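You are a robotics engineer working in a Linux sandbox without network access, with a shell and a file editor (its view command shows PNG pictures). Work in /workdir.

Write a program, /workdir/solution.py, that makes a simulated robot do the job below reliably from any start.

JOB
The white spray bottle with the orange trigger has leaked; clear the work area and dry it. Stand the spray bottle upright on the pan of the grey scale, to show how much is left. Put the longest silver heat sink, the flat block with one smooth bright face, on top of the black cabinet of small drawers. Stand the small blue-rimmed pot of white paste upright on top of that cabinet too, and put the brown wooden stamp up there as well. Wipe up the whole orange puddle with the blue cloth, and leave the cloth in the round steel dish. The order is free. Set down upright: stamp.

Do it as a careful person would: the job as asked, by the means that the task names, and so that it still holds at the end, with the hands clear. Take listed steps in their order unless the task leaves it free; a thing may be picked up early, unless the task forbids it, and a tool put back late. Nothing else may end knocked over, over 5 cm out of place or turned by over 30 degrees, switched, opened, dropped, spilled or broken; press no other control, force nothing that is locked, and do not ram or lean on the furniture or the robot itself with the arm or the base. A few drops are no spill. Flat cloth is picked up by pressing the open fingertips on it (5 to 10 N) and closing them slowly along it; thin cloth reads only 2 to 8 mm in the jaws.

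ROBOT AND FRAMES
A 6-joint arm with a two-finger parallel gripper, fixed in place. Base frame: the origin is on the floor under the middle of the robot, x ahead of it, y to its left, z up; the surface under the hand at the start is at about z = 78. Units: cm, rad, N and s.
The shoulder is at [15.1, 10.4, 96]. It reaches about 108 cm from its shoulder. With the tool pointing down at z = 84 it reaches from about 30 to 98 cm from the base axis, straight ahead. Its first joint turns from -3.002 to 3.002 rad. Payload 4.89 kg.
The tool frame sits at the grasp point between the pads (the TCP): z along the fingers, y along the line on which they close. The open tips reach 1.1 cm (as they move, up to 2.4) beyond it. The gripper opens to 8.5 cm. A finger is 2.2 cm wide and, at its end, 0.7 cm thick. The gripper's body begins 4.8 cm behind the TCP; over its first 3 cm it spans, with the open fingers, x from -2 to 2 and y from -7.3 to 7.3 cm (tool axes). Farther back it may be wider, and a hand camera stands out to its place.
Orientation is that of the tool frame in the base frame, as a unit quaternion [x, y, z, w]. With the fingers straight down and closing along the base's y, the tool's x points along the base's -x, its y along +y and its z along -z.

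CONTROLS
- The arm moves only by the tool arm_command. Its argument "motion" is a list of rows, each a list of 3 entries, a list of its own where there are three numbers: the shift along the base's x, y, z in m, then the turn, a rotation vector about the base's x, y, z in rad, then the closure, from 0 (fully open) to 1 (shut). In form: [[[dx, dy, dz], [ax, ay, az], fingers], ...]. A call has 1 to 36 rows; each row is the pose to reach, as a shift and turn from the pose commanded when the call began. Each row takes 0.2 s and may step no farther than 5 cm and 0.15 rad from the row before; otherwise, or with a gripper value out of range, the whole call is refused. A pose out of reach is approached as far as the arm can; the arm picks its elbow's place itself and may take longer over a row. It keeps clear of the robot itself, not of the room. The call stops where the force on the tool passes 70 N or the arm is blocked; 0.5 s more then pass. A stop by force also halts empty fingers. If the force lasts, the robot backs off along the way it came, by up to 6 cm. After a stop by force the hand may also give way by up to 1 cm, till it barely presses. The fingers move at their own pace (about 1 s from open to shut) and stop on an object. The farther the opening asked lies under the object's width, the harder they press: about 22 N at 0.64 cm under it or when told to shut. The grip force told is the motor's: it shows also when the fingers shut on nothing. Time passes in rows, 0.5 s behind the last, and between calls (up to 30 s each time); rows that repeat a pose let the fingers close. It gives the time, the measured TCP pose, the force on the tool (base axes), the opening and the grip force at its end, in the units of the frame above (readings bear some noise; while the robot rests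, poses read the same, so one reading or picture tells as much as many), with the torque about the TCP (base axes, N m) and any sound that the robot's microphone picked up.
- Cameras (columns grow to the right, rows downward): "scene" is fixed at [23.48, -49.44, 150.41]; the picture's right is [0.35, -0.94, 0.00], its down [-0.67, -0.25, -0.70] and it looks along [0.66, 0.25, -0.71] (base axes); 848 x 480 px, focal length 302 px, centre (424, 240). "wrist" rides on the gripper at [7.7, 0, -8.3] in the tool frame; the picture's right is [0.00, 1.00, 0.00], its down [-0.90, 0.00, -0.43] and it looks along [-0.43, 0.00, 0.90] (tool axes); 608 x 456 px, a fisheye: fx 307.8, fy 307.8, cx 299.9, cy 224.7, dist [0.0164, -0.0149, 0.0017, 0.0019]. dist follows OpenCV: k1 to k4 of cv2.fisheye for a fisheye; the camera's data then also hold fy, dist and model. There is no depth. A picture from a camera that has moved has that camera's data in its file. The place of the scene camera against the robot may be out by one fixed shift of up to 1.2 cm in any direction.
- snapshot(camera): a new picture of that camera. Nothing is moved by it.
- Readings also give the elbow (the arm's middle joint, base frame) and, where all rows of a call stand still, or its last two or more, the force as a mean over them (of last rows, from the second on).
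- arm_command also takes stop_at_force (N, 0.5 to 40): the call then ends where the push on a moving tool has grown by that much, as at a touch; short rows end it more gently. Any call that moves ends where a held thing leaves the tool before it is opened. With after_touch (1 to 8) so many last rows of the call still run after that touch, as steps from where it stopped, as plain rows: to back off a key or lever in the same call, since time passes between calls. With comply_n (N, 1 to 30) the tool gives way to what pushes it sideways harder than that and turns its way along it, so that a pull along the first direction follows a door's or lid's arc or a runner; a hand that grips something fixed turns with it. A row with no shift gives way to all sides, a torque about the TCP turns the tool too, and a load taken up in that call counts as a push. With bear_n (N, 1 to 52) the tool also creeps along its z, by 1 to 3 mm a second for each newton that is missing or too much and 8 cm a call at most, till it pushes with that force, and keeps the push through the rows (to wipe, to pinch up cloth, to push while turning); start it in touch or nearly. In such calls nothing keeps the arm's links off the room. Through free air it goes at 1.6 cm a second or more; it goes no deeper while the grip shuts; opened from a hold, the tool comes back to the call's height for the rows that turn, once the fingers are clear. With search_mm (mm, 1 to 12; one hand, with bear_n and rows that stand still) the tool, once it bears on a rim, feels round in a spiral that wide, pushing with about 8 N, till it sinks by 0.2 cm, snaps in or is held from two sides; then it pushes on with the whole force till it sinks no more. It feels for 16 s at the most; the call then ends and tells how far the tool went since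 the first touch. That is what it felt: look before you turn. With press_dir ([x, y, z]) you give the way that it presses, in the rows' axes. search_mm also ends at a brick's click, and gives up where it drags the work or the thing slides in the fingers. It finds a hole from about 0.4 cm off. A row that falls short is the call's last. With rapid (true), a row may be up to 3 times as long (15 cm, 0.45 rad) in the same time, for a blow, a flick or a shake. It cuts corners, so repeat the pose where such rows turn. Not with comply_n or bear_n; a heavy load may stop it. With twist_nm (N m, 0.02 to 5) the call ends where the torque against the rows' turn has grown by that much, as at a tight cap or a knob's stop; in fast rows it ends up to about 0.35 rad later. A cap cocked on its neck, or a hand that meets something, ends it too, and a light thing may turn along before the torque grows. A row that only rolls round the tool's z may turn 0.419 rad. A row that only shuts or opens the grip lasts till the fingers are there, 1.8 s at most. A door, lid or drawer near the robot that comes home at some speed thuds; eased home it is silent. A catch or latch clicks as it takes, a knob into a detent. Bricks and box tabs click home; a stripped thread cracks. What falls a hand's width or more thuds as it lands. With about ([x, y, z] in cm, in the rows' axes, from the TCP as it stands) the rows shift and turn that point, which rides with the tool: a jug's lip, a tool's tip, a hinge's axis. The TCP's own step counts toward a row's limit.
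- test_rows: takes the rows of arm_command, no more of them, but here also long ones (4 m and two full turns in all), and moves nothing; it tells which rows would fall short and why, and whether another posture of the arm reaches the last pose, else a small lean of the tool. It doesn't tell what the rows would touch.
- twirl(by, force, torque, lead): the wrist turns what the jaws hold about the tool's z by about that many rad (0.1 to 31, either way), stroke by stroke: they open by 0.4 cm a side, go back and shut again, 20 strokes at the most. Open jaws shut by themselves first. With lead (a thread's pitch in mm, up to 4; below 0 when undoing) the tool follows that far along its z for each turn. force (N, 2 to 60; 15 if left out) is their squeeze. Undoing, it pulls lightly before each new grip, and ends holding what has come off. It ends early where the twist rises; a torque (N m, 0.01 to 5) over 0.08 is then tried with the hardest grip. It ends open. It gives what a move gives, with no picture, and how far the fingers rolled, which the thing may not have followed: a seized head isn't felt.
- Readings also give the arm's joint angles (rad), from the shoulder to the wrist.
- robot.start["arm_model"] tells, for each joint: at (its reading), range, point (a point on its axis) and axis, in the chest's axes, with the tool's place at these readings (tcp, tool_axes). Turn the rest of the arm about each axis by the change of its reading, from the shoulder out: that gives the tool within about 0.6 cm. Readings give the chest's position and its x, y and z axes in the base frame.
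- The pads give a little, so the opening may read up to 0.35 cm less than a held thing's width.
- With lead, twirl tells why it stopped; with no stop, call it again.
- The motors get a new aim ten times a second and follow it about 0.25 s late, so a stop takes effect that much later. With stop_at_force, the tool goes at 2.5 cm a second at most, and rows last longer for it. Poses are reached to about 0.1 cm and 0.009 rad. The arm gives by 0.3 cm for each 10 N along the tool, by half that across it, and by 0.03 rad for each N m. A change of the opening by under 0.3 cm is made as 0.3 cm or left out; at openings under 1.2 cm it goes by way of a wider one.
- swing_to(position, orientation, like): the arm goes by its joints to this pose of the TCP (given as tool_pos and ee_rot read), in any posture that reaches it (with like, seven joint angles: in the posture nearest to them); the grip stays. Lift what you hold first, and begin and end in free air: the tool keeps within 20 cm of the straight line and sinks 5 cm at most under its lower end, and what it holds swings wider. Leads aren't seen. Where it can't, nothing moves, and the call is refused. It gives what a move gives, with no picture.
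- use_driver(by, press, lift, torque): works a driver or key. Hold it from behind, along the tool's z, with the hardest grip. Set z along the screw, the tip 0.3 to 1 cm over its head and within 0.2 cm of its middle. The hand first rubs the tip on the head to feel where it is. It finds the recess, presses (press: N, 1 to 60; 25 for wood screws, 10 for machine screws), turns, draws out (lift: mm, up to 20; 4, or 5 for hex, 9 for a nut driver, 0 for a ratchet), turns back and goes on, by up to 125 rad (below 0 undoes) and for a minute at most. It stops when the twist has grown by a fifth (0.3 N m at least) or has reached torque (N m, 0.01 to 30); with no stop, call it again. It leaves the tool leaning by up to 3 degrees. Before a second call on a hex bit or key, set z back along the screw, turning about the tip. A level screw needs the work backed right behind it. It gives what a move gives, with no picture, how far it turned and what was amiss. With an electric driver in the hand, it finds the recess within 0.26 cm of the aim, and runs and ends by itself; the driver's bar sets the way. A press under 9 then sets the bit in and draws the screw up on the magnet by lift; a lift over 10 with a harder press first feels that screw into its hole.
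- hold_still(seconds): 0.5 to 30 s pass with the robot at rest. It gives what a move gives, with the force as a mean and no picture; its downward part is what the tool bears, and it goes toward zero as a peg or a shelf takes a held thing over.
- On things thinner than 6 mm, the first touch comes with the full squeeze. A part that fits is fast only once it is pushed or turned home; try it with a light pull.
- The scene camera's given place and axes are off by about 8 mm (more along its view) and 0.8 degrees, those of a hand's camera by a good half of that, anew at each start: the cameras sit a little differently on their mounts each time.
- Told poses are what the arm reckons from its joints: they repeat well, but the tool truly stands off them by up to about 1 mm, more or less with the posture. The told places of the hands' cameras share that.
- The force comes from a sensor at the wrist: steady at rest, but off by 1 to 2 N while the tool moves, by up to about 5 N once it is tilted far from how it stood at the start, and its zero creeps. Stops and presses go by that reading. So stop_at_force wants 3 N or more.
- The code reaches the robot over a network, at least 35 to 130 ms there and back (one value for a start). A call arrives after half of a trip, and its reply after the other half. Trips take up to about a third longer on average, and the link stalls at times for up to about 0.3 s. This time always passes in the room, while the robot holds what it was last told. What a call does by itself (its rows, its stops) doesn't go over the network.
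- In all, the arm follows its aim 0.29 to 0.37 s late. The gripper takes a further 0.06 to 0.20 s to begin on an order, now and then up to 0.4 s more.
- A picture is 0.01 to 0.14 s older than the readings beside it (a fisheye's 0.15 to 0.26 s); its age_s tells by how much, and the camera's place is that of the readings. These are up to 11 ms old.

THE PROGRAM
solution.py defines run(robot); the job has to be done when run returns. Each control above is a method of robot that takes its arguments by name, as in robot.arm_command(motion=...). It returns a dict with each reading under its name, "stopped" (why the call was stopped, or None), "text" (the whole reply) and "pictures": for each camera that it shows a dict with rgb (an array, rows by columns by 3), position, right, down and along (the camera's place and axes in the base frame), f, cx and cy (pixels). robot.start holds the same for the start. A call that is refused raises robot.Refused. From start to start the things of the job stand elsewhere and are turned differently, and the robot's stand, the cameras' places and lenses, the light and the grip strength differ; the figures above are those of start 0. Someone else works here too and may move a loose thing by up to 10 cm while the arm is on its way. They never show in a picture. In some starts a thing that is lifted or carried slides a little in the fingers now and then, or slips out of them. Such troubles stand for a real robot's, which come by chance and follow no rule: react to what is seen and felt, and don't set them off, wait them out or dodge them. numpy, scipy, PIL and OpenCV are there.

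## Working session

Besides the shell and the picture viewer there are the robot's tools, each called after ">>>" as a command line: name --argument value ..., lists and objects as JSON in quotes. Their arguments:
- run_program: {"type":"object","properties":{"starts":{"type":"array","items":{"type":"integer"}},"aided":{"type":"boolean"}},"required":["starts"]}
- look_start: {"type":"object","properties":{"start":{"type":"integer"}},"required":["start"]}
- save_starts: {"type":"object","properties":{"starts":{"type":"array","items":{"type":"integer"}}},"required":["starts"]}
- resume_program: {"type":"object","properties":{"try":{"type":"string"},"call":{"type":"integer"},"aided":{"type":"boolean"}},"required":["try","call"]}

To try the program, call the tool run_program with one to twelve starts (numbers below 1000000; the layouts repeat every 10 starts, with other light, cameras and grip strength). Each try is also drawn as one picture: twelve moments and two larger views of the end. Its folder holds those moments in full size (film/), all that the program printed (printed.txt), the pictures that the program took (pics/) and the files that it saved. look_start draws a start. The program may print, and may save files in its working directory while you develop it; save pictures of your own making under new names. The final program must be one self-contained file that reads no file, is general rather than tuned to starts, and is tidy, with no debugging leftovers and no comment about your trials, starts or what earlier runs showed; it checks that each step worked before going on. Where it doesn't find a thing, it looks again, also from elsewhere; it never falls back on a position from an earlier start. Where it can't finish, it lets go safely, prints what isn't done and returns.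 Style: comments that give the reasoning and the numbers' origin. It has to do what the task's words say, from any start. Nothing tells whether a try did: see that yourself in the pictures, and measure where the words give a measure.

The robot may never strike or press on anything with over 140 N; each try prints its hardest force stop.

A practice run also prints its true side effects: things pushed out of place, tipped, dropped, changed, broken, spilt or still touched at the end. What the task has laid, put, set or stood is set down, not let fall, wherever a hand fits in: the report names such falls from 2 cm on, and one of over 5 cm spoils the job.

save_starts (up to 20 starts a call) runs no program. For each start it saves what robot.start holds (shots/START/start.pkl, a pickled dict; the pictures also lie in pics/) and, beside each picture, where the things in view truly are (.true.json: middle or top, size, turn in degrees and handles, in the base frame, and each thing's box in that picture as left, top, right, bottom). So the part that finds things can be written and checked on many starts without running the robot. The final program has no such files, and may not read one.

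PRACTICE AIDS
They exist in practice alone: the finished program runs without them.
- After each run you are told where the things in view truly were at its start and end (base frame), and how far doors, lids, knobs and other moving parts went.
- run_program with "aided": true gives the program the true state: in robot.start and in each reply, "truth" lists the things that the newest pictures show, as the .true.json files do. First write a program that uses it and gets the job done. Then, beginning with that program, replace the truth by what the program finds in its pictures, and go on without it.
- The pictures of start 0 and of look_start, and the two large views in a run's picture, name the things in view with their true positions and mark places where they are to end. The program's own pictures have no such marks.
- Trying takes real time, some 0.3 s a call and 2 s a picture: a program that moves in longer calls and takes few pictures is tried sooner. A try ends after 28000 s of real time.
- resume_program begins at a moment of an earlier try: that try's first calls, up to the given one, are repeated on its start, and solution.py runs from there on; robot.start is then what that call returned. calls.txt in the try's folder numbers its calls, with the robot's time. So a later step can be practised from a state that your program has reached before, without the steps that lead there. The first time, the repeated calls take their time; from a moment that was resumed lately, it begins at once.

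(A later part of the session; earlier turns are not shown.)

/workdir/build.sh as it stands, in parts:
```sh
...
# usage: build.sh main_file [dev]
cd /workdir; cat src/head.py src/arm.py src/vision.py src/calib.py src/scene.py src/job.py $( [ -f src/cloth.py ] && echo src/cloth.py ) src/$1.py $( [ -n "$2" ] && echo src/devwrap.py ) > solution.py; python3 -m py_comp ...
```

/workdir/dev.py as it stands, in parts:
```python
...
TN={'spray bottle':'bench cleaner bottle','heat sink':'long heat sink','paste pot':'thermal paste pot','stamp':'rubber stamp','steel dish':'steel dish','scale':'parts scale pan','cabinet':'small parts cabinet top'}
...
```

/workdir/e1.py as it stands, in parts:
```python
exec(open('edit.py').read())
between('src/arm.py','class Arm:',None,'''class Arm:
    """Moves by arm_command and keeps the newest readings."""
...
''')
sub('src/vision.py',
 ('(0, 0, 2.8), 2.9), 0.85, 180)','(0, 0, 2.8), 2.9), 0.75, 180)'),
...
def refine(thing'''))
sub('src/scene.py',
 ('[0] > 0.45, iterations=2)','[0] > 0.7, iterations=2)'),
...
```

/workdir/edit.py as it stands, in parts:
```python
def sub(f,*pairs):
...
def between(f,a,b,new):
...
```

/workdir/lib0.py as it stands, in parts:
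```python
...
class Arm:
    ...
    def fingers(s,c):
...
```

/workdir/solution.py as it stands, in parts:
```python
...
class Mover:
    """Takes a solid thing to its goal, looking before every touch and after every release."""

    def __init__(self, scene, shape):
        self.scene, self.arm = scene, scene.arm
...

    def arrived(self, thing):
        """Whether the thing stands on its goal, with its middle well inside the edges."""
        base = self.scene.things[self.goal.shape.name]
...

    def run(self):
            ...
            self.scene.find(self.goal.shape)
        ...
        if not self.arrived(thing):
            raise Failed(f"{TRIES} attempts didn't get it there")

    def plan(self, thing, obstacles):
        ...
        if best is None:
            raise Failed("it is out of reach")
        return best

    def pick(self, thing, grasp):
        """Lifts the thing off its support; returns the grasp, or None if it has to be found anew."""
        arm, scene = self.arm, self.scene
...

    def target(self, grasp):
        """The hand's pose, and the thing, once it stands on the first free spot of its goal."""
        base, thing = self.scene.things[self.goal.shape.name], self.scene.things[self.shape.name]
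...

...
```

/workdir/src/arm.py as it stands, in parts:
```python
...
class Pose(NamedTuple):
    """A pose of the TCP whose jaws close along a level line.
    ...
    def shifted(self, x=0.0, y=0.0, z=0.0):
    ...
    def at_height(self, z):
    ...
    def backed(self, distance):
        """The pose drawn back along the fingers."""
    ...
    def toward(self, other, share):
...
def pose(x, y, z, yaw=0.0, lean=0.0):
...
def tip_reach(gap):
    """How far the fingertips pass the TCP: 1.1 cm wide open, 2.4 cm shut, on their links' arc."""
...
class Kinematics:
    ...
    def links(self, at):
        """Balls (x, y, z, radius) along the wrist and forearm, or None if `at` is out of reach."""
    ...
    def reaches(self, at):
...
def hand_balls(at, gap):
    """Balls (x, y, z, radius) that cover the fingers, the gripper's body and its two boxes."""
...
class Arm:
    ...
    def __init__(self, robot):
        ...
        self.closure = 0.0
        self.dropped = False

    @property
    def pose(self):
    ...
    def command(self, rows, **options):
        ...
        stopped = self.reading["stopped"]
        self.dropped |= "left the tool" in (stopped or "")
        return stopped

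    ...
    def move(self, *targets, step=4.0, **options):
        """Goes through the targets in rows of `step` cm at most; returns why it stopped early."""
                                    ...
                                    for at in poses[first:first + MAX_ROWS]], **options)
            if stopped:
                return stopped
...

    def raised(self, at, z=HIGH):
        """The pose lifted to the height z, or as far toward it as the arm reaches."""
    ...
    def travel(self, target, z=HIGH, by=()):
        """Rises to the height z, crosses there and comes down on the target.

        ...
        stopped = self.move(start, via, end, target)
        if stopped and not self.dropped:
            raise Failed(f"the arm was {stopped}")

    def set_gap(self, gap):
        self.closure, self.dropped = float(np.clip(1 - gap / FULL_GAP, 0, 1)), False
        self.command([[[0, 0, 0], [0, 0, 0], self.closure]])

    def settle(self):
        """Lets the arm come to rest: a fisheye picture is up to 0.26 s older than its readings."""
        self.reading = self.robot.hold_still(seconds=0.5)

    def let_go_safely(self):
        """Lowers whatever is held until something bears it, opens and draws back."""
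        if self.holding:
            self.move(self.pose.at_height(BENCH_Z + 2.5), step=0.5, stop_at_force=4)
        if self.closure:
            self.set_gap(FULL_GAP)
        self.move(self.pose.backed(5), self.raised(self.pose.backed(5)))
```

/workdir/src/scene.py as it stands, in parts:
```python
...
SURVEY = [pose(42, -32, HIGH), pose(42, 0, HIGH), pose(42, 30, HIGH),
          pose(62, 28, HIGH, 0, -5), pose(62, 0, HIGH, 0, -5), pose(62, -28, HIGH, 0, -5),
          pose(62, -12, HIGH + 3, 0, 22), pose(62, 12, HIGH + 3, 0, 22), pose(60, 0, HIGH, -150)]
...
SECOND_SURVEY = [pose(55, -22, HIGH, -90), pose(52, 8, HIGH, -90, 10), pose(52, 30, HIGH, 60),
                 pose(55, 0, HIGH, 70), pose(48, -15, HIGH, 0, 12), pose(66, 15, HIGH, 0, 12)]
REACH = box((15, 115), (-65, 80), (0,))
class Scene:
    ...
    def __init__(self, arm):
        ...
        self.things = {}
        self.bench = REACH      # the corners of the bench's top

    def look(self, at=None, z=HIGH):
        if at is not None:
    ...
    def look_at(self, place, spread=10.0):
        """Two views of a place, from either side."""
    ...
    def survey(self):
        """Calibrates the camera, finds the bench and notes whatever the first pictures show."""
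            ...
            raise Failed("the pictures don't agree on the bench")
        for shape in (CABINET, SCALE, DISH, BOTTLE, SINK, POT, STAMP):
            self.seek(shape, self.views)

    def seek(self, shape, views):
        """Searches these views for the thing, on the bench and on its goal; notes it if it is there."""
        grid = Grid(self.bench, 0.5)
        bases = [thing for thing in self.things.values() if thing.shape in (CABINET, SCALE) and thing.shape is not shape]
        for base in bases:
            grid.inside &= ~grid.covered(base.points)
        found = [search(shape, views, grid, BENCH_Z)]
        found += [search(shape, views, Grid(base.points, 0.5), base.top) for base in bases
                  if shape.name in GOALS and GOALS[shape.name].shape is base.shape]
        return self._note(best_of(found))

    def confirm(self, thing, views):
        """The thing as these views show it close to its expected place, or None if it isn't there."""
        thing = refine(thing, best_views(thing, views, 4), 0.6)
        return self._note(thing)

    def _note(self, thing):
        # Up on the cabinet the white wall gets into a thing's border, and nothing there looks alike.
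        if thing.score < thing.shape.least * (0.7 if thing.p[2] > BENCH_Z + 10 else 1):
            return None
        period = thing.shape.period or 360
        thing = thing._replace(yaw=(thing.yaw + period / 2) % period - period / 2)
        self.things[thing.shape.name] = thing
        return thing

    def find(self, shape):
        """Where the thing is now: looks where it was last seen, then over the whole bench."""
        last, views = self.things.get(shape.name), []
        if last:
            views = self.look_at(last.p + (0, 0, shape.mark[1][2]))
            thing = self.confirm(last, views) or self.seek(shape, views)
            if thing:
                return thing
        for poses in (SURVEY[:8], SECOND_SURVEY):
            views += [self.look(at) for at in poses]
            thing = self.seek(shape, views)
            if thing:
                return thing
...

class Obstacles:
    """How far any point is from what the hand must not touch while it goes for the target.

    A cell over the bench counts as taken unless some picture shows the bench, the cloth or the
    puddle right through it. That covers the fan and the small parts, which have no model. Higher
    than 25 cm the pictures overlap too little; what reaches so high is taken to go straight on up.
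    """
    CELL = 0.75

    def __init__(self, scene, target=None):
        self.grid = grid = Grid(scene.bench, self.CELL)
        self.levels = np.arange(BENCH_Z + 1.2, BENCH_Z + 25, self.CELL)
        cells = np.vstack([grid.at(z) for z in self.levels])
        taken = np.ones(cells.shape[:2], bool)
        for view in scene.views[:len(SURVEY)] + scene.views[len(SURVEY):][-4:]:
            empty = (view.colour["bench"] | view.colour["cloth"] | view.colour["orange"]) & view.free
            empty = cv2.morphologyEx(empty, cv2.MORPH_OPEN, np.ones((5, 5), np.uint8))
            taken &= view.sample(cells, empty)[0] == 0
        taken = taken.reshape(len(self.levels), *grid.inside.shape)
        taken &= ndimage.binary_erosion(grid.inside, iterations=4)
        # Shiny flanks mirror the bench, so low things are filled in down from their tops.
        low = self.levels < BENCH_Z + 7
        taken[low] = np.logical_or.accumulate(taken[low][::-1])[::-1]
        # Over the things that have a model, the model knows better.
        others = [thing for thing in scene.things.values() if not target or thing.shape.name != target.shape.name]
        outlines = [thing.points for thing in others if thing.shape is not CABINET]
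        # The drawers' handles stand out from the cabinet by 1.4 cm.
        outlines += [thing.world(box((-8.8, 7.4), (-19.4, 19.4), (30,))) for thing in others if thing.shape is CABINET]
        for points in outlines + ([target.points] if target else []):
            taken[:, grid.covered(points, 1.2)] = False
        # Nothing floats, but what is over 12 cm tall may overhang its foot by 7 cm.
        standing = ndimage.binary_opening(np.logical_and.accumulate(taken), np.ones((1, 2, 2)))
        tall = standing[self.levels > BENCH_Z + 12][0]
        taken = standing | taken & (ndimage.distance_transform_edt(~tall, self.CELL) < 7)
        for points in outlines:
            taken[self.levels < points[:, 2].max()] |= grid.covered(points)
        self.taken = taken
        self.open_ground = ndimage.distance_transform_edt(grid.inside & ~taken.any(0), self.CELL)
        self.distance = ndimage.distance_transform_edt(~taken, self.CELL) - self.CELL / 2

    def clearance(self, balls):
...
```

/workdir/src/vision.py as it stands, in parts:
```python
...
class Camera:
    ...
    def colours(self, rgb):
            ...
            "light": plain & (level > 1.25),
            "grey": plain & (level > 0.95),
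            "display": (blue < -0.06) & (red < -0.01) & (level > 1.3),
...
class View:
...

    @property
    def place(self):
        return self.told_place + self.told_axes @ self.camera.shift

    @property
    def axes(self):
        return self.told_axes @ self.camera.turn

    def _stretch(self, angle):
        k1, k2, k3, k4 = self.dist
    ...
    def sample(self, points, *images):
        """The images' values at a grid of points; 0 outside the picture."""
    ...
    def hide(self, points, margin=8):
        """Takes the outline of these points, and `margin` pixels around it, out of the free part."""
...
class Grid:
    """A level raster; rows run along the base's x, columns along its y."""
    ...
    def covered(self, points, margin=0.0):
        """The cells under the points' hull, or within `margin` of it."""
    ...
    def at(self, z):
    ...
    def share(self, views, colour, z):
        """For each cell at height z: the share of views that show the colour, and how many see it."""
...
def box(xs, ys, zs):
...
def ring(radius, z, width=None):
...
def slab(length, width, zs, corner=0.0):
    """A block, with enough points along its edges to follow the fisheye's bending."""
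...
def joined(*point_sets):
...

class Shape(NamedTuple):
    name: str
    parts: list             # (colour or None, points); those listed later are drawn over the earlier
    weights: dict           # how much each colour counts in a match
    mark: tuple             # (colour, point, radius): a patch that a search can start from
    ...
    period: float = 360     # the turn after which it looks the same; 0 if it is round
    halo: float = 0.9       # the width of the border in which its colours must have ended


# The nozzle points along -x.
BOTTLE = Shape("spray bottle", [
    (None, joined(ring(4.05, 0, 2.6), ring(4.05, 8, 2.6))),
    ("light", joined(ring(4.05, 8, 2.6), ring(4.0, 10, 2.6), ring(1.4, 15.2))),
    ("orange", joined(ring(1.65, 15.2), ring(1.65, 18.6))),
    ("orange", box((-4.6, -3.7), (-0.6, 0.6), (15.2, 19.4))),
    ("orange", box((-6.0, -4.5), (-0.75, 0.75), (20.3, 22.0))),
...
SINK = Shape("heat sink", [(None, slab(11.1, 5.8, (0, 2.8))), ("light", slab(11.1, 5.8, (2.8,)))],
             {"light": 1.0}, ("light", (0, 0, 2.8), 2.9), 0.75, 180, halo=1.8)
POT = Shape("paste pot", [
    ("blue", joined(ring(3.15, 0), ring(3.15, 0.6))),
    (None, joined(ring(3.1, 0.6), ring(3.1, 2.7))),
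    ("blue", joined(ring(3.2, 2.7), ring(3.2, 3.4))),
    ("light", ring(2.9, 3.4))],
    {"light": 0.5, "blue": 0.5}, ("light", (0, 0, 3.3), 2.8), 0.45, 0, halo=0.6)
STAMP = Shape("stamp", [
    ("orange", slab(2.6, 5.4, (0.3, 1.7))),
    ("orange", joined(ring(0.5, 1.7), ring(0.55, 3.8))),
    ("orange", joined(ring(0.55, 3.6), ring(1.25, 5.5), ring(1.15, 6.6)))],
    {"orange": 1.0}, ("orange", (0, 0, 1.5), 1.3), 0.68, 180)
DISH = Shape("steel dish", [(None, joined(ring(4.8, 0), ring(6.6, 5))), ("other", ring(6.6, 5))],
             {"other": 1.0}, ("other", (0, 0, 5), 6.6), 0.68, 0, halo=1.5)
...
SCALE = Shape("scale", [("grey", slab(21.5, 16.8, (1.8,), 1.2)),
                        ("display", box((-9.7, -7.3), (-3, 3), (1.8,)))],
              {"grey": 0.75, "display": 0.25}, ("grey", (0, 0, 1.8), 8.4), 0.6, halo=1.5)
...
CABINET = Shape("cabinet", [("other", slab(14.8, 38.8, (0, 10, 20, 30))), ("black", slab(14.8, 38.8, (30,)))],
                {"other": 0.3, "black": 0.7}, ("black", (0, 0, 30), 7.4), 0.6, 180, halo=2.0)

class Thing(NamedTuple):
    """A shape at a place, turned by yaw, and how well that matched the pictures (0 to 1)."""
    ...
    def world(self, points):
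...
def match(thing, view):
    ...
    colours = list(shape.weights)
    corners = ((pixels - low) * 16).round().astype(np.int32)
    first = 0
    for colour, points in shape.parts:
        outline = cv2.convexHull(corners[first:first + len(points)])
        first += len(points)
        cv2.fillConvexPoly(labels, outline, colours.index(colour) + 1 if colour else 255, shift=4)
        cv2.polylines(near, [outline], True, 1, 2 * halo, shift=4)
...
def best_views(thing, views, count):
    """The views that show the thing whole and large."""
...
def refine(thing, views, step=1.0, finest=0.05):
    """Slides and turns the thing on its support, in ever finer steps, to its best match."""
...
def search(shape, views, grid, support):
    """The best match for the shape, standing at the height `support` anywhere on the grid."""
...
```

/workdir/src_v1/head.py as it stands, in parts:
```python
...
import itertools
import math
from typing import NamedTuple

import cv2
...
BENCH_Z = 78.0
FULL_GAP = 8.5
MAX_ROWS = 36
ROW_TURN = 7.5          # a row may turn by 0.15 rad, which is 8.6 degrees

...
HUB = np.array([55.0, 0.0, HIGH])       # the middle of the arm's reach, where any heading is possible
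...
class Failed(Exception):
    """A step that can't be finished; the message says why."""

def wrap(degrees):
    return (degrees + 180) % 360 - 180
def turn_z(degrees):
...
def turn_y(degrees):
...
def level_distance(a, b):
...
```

```bash
cd /workdir && grep -h "note scale" runs/013*/log.txt | cut -c1-80; cat > e2.py <<'E'
exec(open('edit.py').read())
sub('src/head.py',('import math\n','import math\nfrom dataclasses import dataclass\n'),
('''def wrap(degrees):''','''class Lost(Exception):
    """What was held has slipped out of the fingers."""


def wrap(degrees):'''))
sub('src/arm.py',
('''        self.dropped = False

''','''        self.holding = False

'''),
('''    @property
    def holding(self):
        """Shut jaws read 0; even thin cloth keeps them 0.2 cm apart."""
        return self.closure == 1 and not self.dropped and self.gap > 0.15

''',''),
('''        self.dropped |= "left the tool" in (stopped or "")
''','''        if self.holding and ("left the tool" in (stopped or "") or self.gap < EMPTY_GAP):
            self.holding = False
            raise Lost
'''),
('if stopped and not self.dropped:','if stopped:'),
('''        self.closure, self.dropped = float(np.clip(1 - gap / FULL_GAP, 0, 1)), False
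        self.command([[[0, 0, 0], [0, 0, 0], self.closure]])
''','''        self.closure, self.holding = 1 - gap / FULL_GAP, False
        self.command([[[0, 0, 0], [0, 0, 0], self.closure]])

    def grip(self, closures=(1.0,), **options):
        """Shuts the jaws, by way of these closures."""
        self.closure = 1.0
        self.command([[[0, 0, 0], [0, 0, 0], closure] for closure in closures], **options)
        self.holding = self.gap > EMPTY_GAP
'''),
('''        if self.holding:
            self.move(self.pose.at_height(BENCH_Z + 2.5), step=0.5, stop_at_force=4)
''','''        if self.holding:
            self.holding = False
            self.move(self.pose.at_height(BENCH_Z + 2.5), step=0.5, stop_at_force=4)
'''),
('''        self.reading = self.robot.hold_still(seconds=0.5)
''','''        self.reading = self.robot.hold_still(seconds=0.5)
'''))
sub('src/head.py',('MAX_ROWS = 36\n','EMPTY_GAP = 0.15        # shut jaws read 0; even thin cloth keeps them 0.2 cm apart\nMAX_ROWS = 36\n'))
sub('src/vision.py',
('class Shape(NamedTuple):\n    name','@dataclass(eq=False)\nclass Shape:\n    name'),
('''    parts: list             # (colour or None, points); those listed later are drawn over the earlier
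''','''    parts: list             # (colour or None, points), listed along the axis
'''),
('''must have ended
''','''must have ended
    axis: tuple = (0, 0, 1)
'''),
('''            "grey": plain''','''            "pale": ~bench & (blue < 0.3) & (warm < 0.33) & (level > 0.95),
            "grey": plain'''),
('1.3), 0.68, 180)','1.3), 0.62, 180, halo=1.5)'),
('''class Thing(NamedTuple):''','''def fallen(shape, roll, tilt, middle, colour, radius, least):
    """The shape rolled about its axis, then tilted toward +x until it lies.

    Its origin is then under the point `middle` cm up its axis, which also serves as its mark.
    """
    rot = turn_y(tilt) @ turn_z(roll)
    parts = [(part_colour, (points - (0, 0, middle)) @ rot.T) for part_colour, points in shape.parts]
    height = -min(points[:, 2].min() for _, points in parts)
    return Shape(shape.name, [(part_colour, points + (0, 0, height)) for part_colour, points in parts],
                 shape.weights, (colour, (0, 0, height), radius), least, halo=shape.halo, axis=(1, 0, 0))


# How things can lie after a fall. Seen from the side, the sink's fins are dark and its face is a mirror.
BOTTLE_LEFT, BOTTLE_RIGHT = (fallen(BOTTLE, roll, 90, 11, "light", 3.0, 0.55) for roll in (-90, 90))
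STAMP_FLAT, STAMP_ON_EDGE = (fallen(STAMP, roll, tilt, 3, "orange", 1.3, 0.62) for roll, tilt in ((0, 90), (90, 106)))
POT_ON_SIDE = fallen(Shape(POT.name, [
    ("cloth", joined(ring(3.15, 0), ring(3.15, 0.6))),
    ("pale", joined(ring(3.1, 0.6), ring(3.1, 2.6))),
    ("cloth", joined(ring(3.2, 2.6), ring(3.2, 3.4))),
    ("pale", ring(2.7, 3.3))], {"pale": 0.5, "cloth": 0.5}, POT.mark, 0, halo=1.2), 0, 90, 1.7, "other", 2.2, 0.5)
POT_UPSIDE_DOWN = Shape(POT.name, [(None, joined(ring(3.2, 0), ring(3.2, 2.8))), ("cloth", ring(3.15, 3.4))],
                        {"cloth": 1.0}, ("cloth", (0, 0, 3.4), 3.1), 0.7, 0, halo=2.0)
SINK_ON_SIDE = Shape(SINK.name, [("black", box((-5.55, 0, 5.55), (-1.4,), (0, 5.8))),
                                 ("light", slab(11.1, 2.8, (5.8,))),
                                 (None, box((-5.55, 0, 5.55), (1.4,), (0, 5.8)))],
                     {"light": 0.75, "black": 0.25}, ("light", (0, 0, 5.8), 1.6), 0.65, halo=1.5, axis=(0, 1, 0))
SINK_ON_END = Shape(SINK.name, [("black", box((-1.4,), (-2.9, 2.9), (0, 5.5, 11.1))),
                                (None, slab(2.8, 5.8, (0, 11.1))), ("other", slab(2.8, 5.8, (11.1,))),
                                (None, box((1.4,), (-2.9, 2.9), (0, 5.5, 11.1)))],
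                    {"other": 0.75, "black": 0.25}, ("other", (0, 0, 11.1), 1.6), 0.6, halo=1.5, axis=(1, 0, 0))
SINK_UPSIDE_DOWN = Shape(SINK.name, [(None, slab(11.1, 5.8, (0, 2.8))), ("other", slab(11.1, 5.8, (2.8,)))],
                         {"other": 1.0}, ("other", (0, 0, 2.8), 2.9), 0.7, 180, halo=1.8)
FALLEN = (BOTTLE_LEFT, BOTTLE_RIGHT, STAMP_FLAT, STAMP_ON_EDGE, POT_ON_SIDE, POT_UPSIDE_DOWN,
          SINK_ON_SIDE, SINK_ON_END, SINK_UPSIDE_DOWN)


class Thing(NamedTuple):'''),
('''    corners = ((pixels - low) * 16).round().astype(np.int32)
    first = 0
    for colour, points in shape.parts:
        outline = cv2.convexHull(corners[first:first + len(points)])
        first += len(points)
''','''    ends = np.cumsum([len(points) for _, points in shape.parts])
    parts = list(zip(shape.parts, np.split(((pixels - low) * 16).round().astype(np.int32), ends[:-1])))
    if (view.place - thing.p) @ turn_z(thing.yaw) @ shape.axis < 0:
        parts.reverse()     # the nearer parts are drawn over the farther ones
    for (colour, _), corners in parts:
        outline = cv2.convexHull(corners)
'''))
between('src/scene.py','        for shape in (CABINET, SCALE, DISH, BOTTLE','class Obstacles','''        for shape in (CABINET, SCALE, DISH, BOTTLE, SINK, POT, STAMP):
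            self.seek(shape, self.views)
        self.find(CABINET)      # from afar its black top is hard to tell from its shadow
        self.clutter = Obstacles(self)

    def seek(self, shape, views):
        """Searches these views for the thing, on the bench and on its goal; notes it if it is there."""
        found = [self._refined(self.things[shape.name], views)] if shape.name in self.things else []
        grid = Grid(self.bench, 0.5)
        supports = [(grid, BENCH_Z)]
        for base in self.things.values():
            if base.shape in (CABINET, SCALE) and base.shape is not shape:
                grid.inside &= ~grid.covered(base.points)
                if shape in GOALS and GOALS[shape].base is base.shape:
                    supports.append((Grid(base.points, 0.5), base.top))
        # Once the hand has been at work, the thing may have fallen over.
        forms = [shape] + [form for form in FALLEN if form.name == shape.name and self.clutter]
        found += [search(form, views, *support) for form in forms for support in supports]
        found = [thing for thing in found if thing.shape is shape or not self.clutter.is_unknown(thing.p)]
        return self._note(max(found, key=lambda thing: thing.merit))

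    def confirm(self, thing, views):
        """The thing as these views show it close to its expected place, or None if it isn't there."""
        return self._note(self._refined(thing, views))

    @staticmethod
    def _refined(thing, views):
        return refine(thing, best_views(thing, views, 4), 0.6)

    def _note(self, thing):
        if thing.merit < 0:
            return None
        period = thing.shape.period or 360
        self.things[thing.shape.name] = thing._replace(yaw=(thing.yaw + period / 2) % period - period / 2)
        return self.things[thing.shape.name]

    def find(self, shape):
        """Where the thing is now: looks where it was last seen, then over the whole bench."""
        last, views, thing = self.things.get(shape.name), [], None
        if last:
            views = self.look_at(last.p + (0, 0, last.shape.mark[1][2]))
            thing = self.seek(shape, views)
        for poses in (SURVEY[:8], SECOND_SURVEY):
            if not thing:
                views += [self.look(at) for at in poses]
                thing = self.seek(shape, views)
        if not thing:
            self.things.pop(shape.name, None)
            raise Failed(f"the {shape.name} can't be found")
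        if thing.shape is not shape:    # it takes views from well aside to tell which way round it lies
            thing = self.seek(shape, views[-2:] + self.look_at(thing.p, 20)) or thing
        return thing


''')
sub('src/scene.py',('''        self.bench = REACH      # the corners of the bench's top
''','''        self.bench = REACH      # the corners of the bench's top
        self.clutter = None     # the obstacles as they stood before anything was touched
'''))
sub('src/vision.py',('''    @property
    def top(self):''','''    @property
    def merit(self):
        """How far the match lies above the lowest that counts (0) toward a perfect one (1)."""
        # Up on the cabinet the white wall gets into a thing's border, and nothing there looks alike.
        least = self.shape.least * (0.7 if self.p[2] > BENCH_Z + 10 else 1)
        return (self.score - least) / (1 - least)

    @property
    def top(self):'''))
between('src/scene.py','class Obstacles',None,'''class Obstacles:
    """How far any point is from what the hand must not touch while it goes for the target.

    A cell over the bench counts as taken unless some picture shows the bench, the cloth or the
    puddle right through it. That covers the fan and the small parts, which have no model. Higher
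    than 25 cm the pictures overlap too little; what reaches so high is taken to be as tall as the fan.
    """
    CELL = 0.75

    def __init__(self, scene, target=None):
        self.kinematics, self.cabinet = scene.arm.kinematics, scene.things[CABINET.name]
        self.views = scene.views[:len(SURVEY)] + scene.views[len(SURVEY):][-6:]
        self.grid = grid = Grid(scene.bench, self.CELL)
        self.levels = np.arange(BENCH_Z + 1.2, BENCH_Z + 50, self.CELL)
        taken = self._unseen()
        # Over the things that have a model, the model knows better.
        outlines = [thing.points for thing in scene.things.values()
                    if thing.shape is not CABINET and not (target and thing.shape.name == target.shape.name)]
        outlines.append(self.cabinet.world(box((-8.8, 7.4), (-19.4, 19.4), (30,))))     # with its handles
        for points in outlines + ([target.points] if target else []):
            taken[:, grid.covered(points, 1.2)] = False
        # Nothing floats, but what is over 12 cm tall may overhang its foot by 7 cm.
        standing = ndimage.binary_opening(np.logical_and.accumulate(taken), np.ones((1, 2, 2)))
        tall = standing[self.levels > BENCH_Z + 12][0]
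        taken = standing | taken & (ndimage.distance_transform_edt(~tall, self.CELL) < 7)
        self.unknown = standing[0]
        for points in outlines:
            taken[self.levels < points[:, 2].max()] |= grid.covered(points)
        self.bare = grid.inside & ~taken.any(0)
        self.distance = ndimage.distance_transform_edt(~taken, self.CELL) - self.CELL / 2

    def _unseen(self):
        """The cells, level by level, that no picture sees through."""
        seen = self.levels[self.levels < BENCH_Z + 25]
        cells = np.vstack([self.grid.at(z) for z in seen])
        taken = np.ones(cells.shape[:2], bool)
        for view in self.views:
            empty = (view.colour["bench"] | view.colour["cloth"] | view.colour["orange"]) & view.free
            empty = cv2.morphologyEx(empty, cv2.MORPH_OPEN, np.ones((5, 5), np.uint8))
            taken &= view.sample(cells, empty)[0] == 0
        taken = taken.reshape(len(seen), *self.grid.inside.shape)
        taken = taken[np.minimum(np.arange(len(self.levels)), len(seen) - 1)]
        taken[self.levels > BENCH_Z + 41] = False
        taken &= ndimage.binary_erosion(self.grid.inside, iterations=4)
        # Shiny flanks mirror the bench, so low things are filled in down from their tops.
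        low = self.levels < BENCH_Z + 7
        taken[low] = np.logical_or.accumulate(taken[low][::-1])[::-1]
        return taken

    def _under(self, mask, places):
        """The mask's values at these places (x, y)."""
        return ndimage.map_coordinates(mask, ((places - self.grid.low) / self.CELL).T, order=0)

    def is_unknown(self, place):
        """Whether something that has no model stands at this place."""
        return self._under(self.unknown, place[None, :2])[0]

    def clearance(self, balls):
        """For each ball (x, y, z, radius), the room between it and the nearest obstacle."""
        index = np.column_stack([balls[:, 2] - self.levels[0], balls[:, :2] - self.grid.low]) / self.CELL
        inner = np.clip(index, 0, np.array(self.distance.shape) - 1)
        beyond = np.linalg.norm(index - inner, axis=1) * self.CELL
        things = np.hypot(ndimage.map_coordinates(self.distance, inner.T, order=1), beyond)
        # The wall is right behind the cabinet. From 26 cm above it, hooks stand out as far as its middle.
        x, _, z = ((balls[:, :3] - self.cabinet.p) @ turn_z(self.cabinet.yaw)).T
        hooks = np.hypot(np.maximum(-x, 0), np.maximum(30 + 26 - z, 0))
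        bench = np.where(balls[:, 3] > 1, z, np.inf)        # only the fingertips belong close to it
        return np.min([things, 9 - x, hooks, bench], axis=0) - balls[:, 3]

    def crowding(self, path, load=None):
        """A cost of these poses: 0 with 2.5 cm of room all round, near 4 at a touch, infinite out of reach.

        `load` holds balls that ride with the tool, in its axes.
        """
        balls = [self.kinematics.links(at) for at in path]
        if any(links is None for links in balls):
            return math.inf
        balls += [hand_balls(at, FULL_GAP) for at in path]
        if load is not None:
            balls += [np.column_stack([at.p + load[:, :3] @ at.rot.T, load[:, 3]]) for at in path]
        room = self.clearance(np.vstack(balls))
        return 3 * max(0, 1 - room.min()) + 0.3 * max(0, 2.5 - room.min()) + 0.1 * np.maximum(1 - room, 0).sum()

    def places_to_pass(self, start, end):
        """Places between two points, the best first: a short way with little standing under it."""
        crowded = ndimage.distance_transform_edt(self.bare, self.CELL) < 5

        def cost(place):
            return sum(np.linalg.norm(b - a) * (1 + 4 * self._under(crowded, np.linspace(a, b, 20)).mean())
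                       for a, b in ((start[:2], place), (place, end[:2])))

        return sorted(self.grid.xy[::5, ::5].reshape(-1, 2), key=cost)[:8]

    def open_place(self, near, radius, shun):
        """The place closest to `near` with `radius` of bare bench around it, free of the colours to shun."""
        bare = self.bare.copy()
        for colour in shun:
            bare &= self.grid.share(self.views, colour, BENCH_Z)[0] < 0.4
        lack = np.maximum(radius - ndimage.distance_transform_edt(np.pad(bare, 1), self.CELL)[1:-1, 1:-1], 0)
        cost = 20 * lack + np.linalg.norm(self.grid.xy - near[:2], axis=2)
        return np.append(self.grid.xy.reshape(-1, 2)[cost.argmin()], BENCH_Z)


''')
E
python3 e2.py; cat > src/job.py <<'E'
# --------------------------------------------------------------------------------------
# Moving the solid things
# --------------------------------------------------------------------------------------
class Goal(NamedTuple):
    base: Shape             # what the thing is put on
    spots: tuple            # places on that, in its own axes, in the order of preference


# The pan's middle is 1.8 cm behind the scale's. Spots 13 cm apart leave room for the open fingers.
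GOALS = {
    BOTTLE: Goal(SCALE, ((1.8, 0),)),
    POT: Goal(CABINET, ((-0.5, -13), (-0.5, 0), (-0.5, 13))),
    STAMP: Goal(CABINET, ((-0.5, 13), (-0.5, 0), (-0.5, -13))),
    SINK: Goal(CABINET, ((0, 0), (0, -13), (0, 13))),
}


class Grip(NamedTuple):
    """How a shape is taken."""
    hold: tuple             # the point between the pads, in the shape's axes
    width: float            # of the shape between the jaws
    every: float            # the jaws fit at every so many degrees round it
    leans: tuple            # of the hand, in the order of preference
    turn: float = 0         # about the jaws' line, to bring a fallen shape up


# The bottle hangs from its head, behind the trigger. What goes on the cabinet is held with a lean:
# an upright hand would hardly reach there, and the wrist would meet the hooks on the wall.
# A fallen thing is brought up by swinging the hand from its lean over to the other side. Near the
# bench that can end at -66 degrees, or with the camera underneath at 50 (60 for the tall bottle).
LEANS = (22, 28, 35)
GRIPS = {
    BOTTLE: Grip((-0.6, 0, 21.2), 2.4, 180, (0, 12, -12)),
    POT: Grip((0, 0, 1.7), 6.3, 15, LEANS),
    STAMP: Grip((0, 0, 5.5), 2.4, 15, LEANS),
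    SINK: Grip((0, 0, 1.4), 5.8, 180, LEANS),
    BOTTLE_LEFT: Grip((-3.5, 0, 2.6), 8.0, 360, (-30,), 91),
    BOTTLE_RIGHT: Grip((-3.5, 0, 2.6), 8.0, 360, (-30,), 91),
    STAMP_FLAT: Grip((2.5, 0, 1.3), 2.4, 360, (28, -40), 90),
    STAMP_ON_EDGE: Grip((2.5, 0, 1.4), 2.4, 360, (40, -52), 106),
    POT_ON_SIDE: Grip((0.4, 0, 3.2), 6.3, 360, (28, -45), 90),
    POT_UPSIDE_DOWN: Grip((0, 0, 1.7), 6.3, 45, (28, -45), 90),
    SINK_ON_SIDE: Grip((0, 0, 3.8), 2.8, 180, (28, -40), 90),
    SINK_ON_END: Grip((0.2, 0, 7.5), 5.8, 360, (28, -45), 90),
    SINK_UPSIDE_DOWN: Grip((0, 0, 1.4), 5.8, 180, (28, -40), 90),
}
STANDOFF = 9.0      # the hand lines up this far back along its fingers
TRIES = 12


def setback(height, lean, width):
    """How far back from a hold at this height the TCP stays, for the pads' corners to clear the support by 0.4 cm."""
    cos, sin = math.cos(math.radians(lean)), abs(math.sin(math.radians(lean)))
    return max(0.0, tip_reach(width) + (0.4 + 1.1 * sin - height) / cos)


class Mover:
    """Takes a solid thing to its goal, looking before every touch and after every release."""

    def __init__(self, scene, shape):
        self.scene, self.arm = scene, scene.arm
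        self.shape, self.goal = shape, GOALS[shape]
        self.task = f"the {shape.name} onto the {self.goal.base.name}"

    def arrived(self, thing):
        """Whether the thing stands on its goal, with its middle well inside the edges."""
        base = self.scene.things[self.goal.base.name]
        x, y, z = (thing.p - base.p) @ turn_z(base.yaw)
        if thing.shape is not self.shape or z < 1:
            return False
        if base.shape is SCALE:         # the pan is 14 cm square, the bottle's foot up to 8 cm wide
            return math.hypot(x - self.goal.spots[0][0], y) < 3.0
        return abs(x) < 4.0 and abs(y) < 16.0

    def run(self):
        """Returns whether the thing had to be moved."""
        if self.goal.base.name not in self.scene.things:
            self.scene.find(self.goal.base)
        thing = self.scene.find(self.shape)
        for attempt in range(TRIES + 1):
            if self.arrived(thing):
                return attempt > 0
            if attempt == TRIES:
                raise Failed(f"{TRIES} attempts didn't get it there")
            obstacles = Obstacles(self.scene, thing)
            try:
                thing = (self.deliver if thing.shape is self.shape else self.bring_up)(thing, obstacles)
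            except Lost:
                self.arm.set_gap(FULL_GAP)
                below = np.append(self.arm.pose.p[:2], thing.p[2])
                self.scene.things[self.shape.name], thing = thing._replace(p=below), None
            thing = thing or self.scene.find(self.shape)

    def grasps(self, thing, obstacles, lean, back, first):
        """(cost, pose) for each heading at which the jaws fit, counted from `first`."""
        grip = GRIPS[thing.shape]
        for yaw in np.arange(first % grip.every - 360, 360, grip.every):
            grasp = Pose(thing.world(grip.hold), yaw, lean).backed(back)
            ready = grasp.backed(STANDOFF)
            if self.arm.kinematics.reaches(grasp):
                above = [ready.toward(self.arm.raised(ready), share) for share in (0.25, 0.5, 1)]
                yield obstacles.crowding([grasp, grasp.backed(3), ready] + above) + abs(yaw) / 200, grasp

    def deliver(self, thing, obstacles):
        """Carries the upright thing to its goal; returns it as seen there, or None if it has to be found anew."""
        arm, scene, grip = self.arm, self.scene, GRIPS[thing.shape]
        options = [(cost + abs(lean - grip.leans[0]) / 10, grasp) for lean in grip.leans for cost, grasp in
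                   self.grasps(thing, obstacles, lean, setback(grip.hold[2], lean, grip.width), thing.yaw)]
        grasp = self.pick(thing, cheapest(options))
        if not grasp:
            return None
        down, placed = self.target(grasp)
        over = down.shifted(z=7)
        carry = max(over.p[2], grasp.p[2] + 10)     # 10 cm under its foot clear the dish and the small parts
        arm.travel(over, carry, obstacles.places_to_pass(arm.pose.p, over.p))
        if self.goal.base is SCALE:                 # the scale is loose, too
            view = scene.look()
            view.hide(placed.points + (0, 0, 7))
            scene.confirm(scene.things[SCALE.name], [view]) or scene.seek(SCALE, [view])
            down, placed = self.target(grasp)
            arm.move(down.shifted(z=7))
        scene.things[self.shape.name] = placed
        self.set_down(down)
        return scene.confirm(placed, [scene.look()])

    def target(self, grasp):
        """The hand's pose, and the thing, once it stands on the first free spot of its goal."""
        base, thing = self.scene.things[self.goal.base.name], self.scene.things[self.shape.name]
        others = [other.p for other in self.scene.things.values() if other is not thing and other.p[2] > base.top - 1]
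        spot = max((base.world((x, y, base.top - base.p[2])) for x, y in self.goal.spots),
                   key=lambda spot: min([10.0] + [level_distance(spot, other) for other in others]))
        turn = (base.yaw if base.shape is CABINET else 0.0) - grasp.yaw
        down = Pose(spot + turn_z(turn) @ (grasp.p - thing.p), grasp.yaw + turn, grasp.lean)
        return down, Thing(self.shape, spot, thing.yaw + turn)

    def bring_up(self, thing, obstacles):
        """Turns a fallen thing up by a quarter turn and sets it on the open bench.

        Where it lies too close to something for that, it is first just moved there.
        """
        grip = GRIPS[thing.shape]
        place = obstacles.open_place((thing.p + HUB) / 2, 9, shun=("orange", "cloth"))
        options = []
        for lean, turn in [(lean, grip.turn) for lean in grip.leans] + [(0, 0), (25, 0), (-25, 0)]:
            after = lean - math.copysign(turn, lean)
            # The shape's +x goes up. So the hand heads that way if it swings forward, else the other way.
            height = -((thing.points - thing.world(grip.hold)) @ turn_z(thing.yaw) @ turn_y(turn))[:, 2].min()
            back = max(setback(grip.hold[2], lean, grip.width), setback(height, after, grip.width))
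            firsts = [thing.yaw + 180 * (lean > 0)] if turn else [thing.yaw, thing.yaw + 180]
            grasps = [option for first in firsts for option in self.grasps(thing, obstacles, lean, back, first)]
            for cost, grasp in sorted(grasps, key=lambda option: option[0])[:2]:
                load = np.column_stack([(thing.points[::5] - grasp.p) @ grasp.rot, np.zeros(len(thing.points[::5]))])
                carry = max(grasp.p[2], BENCH_Z + height) + 12
                for yaw in range(-180, 181, 30):
                    down = Pose(place + (0, 0, height), yaw, after).backed(back)
                    start, end = grasp.backed(5).at_height(carry), down.at_height(carry)
                    away = down.backed(STANDOFF)
                    total = (cost + obstacles.crowding([start.toward(end, k / 6) for k in range(7)], load)
                             + obstacles.crowding([down, away, away.shifted(z=12)]))
                    options.append((total + abs(yaw - grasp.yaw) / 200 + (0 if turn else 4), (grasp, down, carry)))
        grasp, down, carry = cheapest(options)
        if self.pick(thing, grasp):
            self.arm.travel(down.shifted(z=7), carry)
            self.scene.things[self.shape.name] = Thing(self.shape, place)
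            self.set_down(down)

    def pick(self, thing, grasp):
        """Lifts the thing off its support; returns the grasp, or None if it has to be found anew."""
        arm, scene = self.arm, self.scene
        # Someone may move it while the hand is on its way, so look from above and again from close by.
        for near in (False, True):
            ready = grasp.backed(STANDOFF)
            view = scene.look(ready, ready.p[2]) if near else scene.look(arm.raised(ready))
            seen = scene.confirm(thing, [view])
            turn = wrap(2 * (seen.yaw - thing.yaw)) / 2 if seen else 0
            if not seen or level_distance(seen.p, thing.p) > 1.5 or abs(turn) > 15:
                return None
            thing, grasp = seen, Pose(seen.p + turn_z(turn) @ (grasp.p - thing.p), grasp.yaw + turn, grasp.lean)
        if arm.move(grasp.backed(5), grasp, step=0.5, stop_at_force=10) and arm.pose.p[2] > grasp.p[2] + 0.4:
            arm.move(grasp.backed(STANDOFF), step=2)
            return None
        arm.grip()
        if abs(arm.gap - GRIPS[thing.shape].width) > 0.7:
            arm.set_gap(FULL_GAP)
            arm.move(grasp.backed(STANDOFF), step=2)
            return None
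        # Close to the cabinet the drawers' handles overhang the thing: draw it out from under them.
        clear, cabinet = grasp.shifted(z=0.5), scene.things[CABINET.name]
        x, y, z = ((thing.points - cabinet.p) @ turn_z(cabinet.yaw)).T
        if z.min() < 1 and abs(y).min() < 20:
            clear = clear._replace(p=clear.p - max(0.0, x.max() + 11) * turn_z(cabinet.yaw)[:, 0])
        arm.move(grasp.shifted(z=0.5), clear, clear.backed(5), step=1)
        return grasp

    def set_down(self, down):
        """Lowers the held thing till its support takes it (it may have slid in the fingers) and lets go."""
        arm = self.arm
        if not (arm.move(down.shifted(z=2.5), step=1, stop_at_force=4)
                or arm.move(down.shifted(z=-1.5), step=0.12, stop_at_force=5)):
            raise Failed("nothing is there to bear it")
        arm.set_gap(FULL_GAP)
        arm.move(arm.pose.backed(STANDOFF), step=2)


def cheapest(options):
    """The choice with the least cost among (cost, choice) pairs."""
    cost, choice = min(options, key=lambda option: option[0], default=(math.inf, None))
    if cost == math.inf:
        raise Failed("it is out of reach")
    return choice


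E
cat > t9.py <<'E'
from dev import *
P=print
NM={v:k for k,v in globals().items() if isinstance(v,Shape)}
def fake(d):
    sc,V=load(d,False); it=iter(V[:9])
    def look(*a,**k):
        v=next(it); sc.views.append(v); return v
    sc.look=look; f=sc.find; sc.find=lambda s:None; sc.survey(); return sc,V
if __name__=='__main__':
  for s in (0,6):
    sc,V=fake(f'015_start{s}'); W=V[-12:]; g=Grid(sc.bench,.5)
    for n in ('scale','cabinet'): g.inside&=~g.covered(sc.things[n].points)
    for k,sh in enumerate((BOTTLE,SINK,POT,STAMP)):
        t0=time.time(); out=[]; c=W[0].T[TN[sh.name]]['centre']
        for f in [sh]+[f for f in FALLEN if f.name==sh.name]:
            t=search(f,W[3*k:3*k+2],g,78); t2=refine(t,[W[3*k+2]],.6)
            out.append(f"{NM[f]} {t.score:.2f}/{t2.score:.2f} d{level_distance(t.p,c):.1f} y{t.yaw:.0f}"+('U' if sc.clutter.is_unknown(t.p) else ''))
        print(s,' | '.join(out),round(time.time()-t0,1))
E
mv src/cloth.py src/cloth_v1.txt; python3 t9.py
```

```text
  note scale [59.9, -35.9, 78.0] 0 0.93  
  note scale [60.0, -35.9, 78.0] 0 0.93  
  note scale [59.8, -36.2, 78.0] 0 0.91  
  note scale [60.0, -36.1, 78.0] 0 0.93  
  note scale [69.8, -30.8, 78.0] 1 0.91  
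  note scale [69.8, -30.7, 78.0] 0 0.93  
  note scale [69.7, -41.0, 78.0] 0 0.8  
  note scale [69.7, -41.0, 78.0] -1 0.9  
  note scale [69.9, -36.1, 78.0] 0 0.9  
  note scale [69.8, -36.1, 78.0] -1 0.91  
  note scale [70.0, -36.0, 78.0] 0 0.78  
  note scale [69.9, -35.9, 78.0] 0 0.92  
0 BOTTLE 0.43/0.62 d6.2 y-67 | BOTTLE_LEFT 0.49/0.49 d1.0 y-60 | BOTTLE_RIGHT 0.71/0.71 d0.8 y-31 1.1
0 SINK 0.74/0.00 d50.0 y-7 | SINK_ON_SIDE 0.78/0.87 d0.1 y-74 | SINK_ON_END 0.42/0.32 d26.6 y82 | SINK_UPSIDE_DOWN 0.76/0.43 d30.9 y-95 1.0
0 POT 0.17/0.00 d60.8 y0 | POT_ON_SIDE 0.61/0.86 d0.2 y-112 | POT_UPSIDE_DOWN 0.54/0.61 d9.8 y0 0.6
0 STAMP 0.66/0.52 d36.1 y37 | STAMP_FLAT 0.66/0.00 d62.8 y66 | STAMP_ON_EDGE 0.65/0.52 d36.1 y-76 0.5
6 BOTTLE 0.41/0.67 d12.8 y164 | BOTTLE_LEFT 0.74/0.71 d1.2 y-27 | BOTTLE_RIGHT 0.52/0.57 d1.0 y-29 1.2
6 SINK 0.99/0.99 d0.0 y-85 | SINK_ON_SIDE 0.64/0.43 d10.6 y-80 | SINK_ON_END 0.47/0.47 d17.2 y-78 | SINK_UPSIDE_DOWN 0.98/0.99 d0.1 y-85 1.0
6 POT 0.17/0.16 d16.7 y0 | POT_ON_SIDE 0.24/0.24 d1.7 y189 | POT_UPSIDE_DOWN 0.74/0.77 d0.1 y0 0.5
6 STAMP 0.69/0.52 d32.7 y41 | STAMP_FLAT 0.62/0.74 d0.6 y-98 | STAMP_ON_EDGE 0.65/0.00 d49.2 y-108 0.7
```

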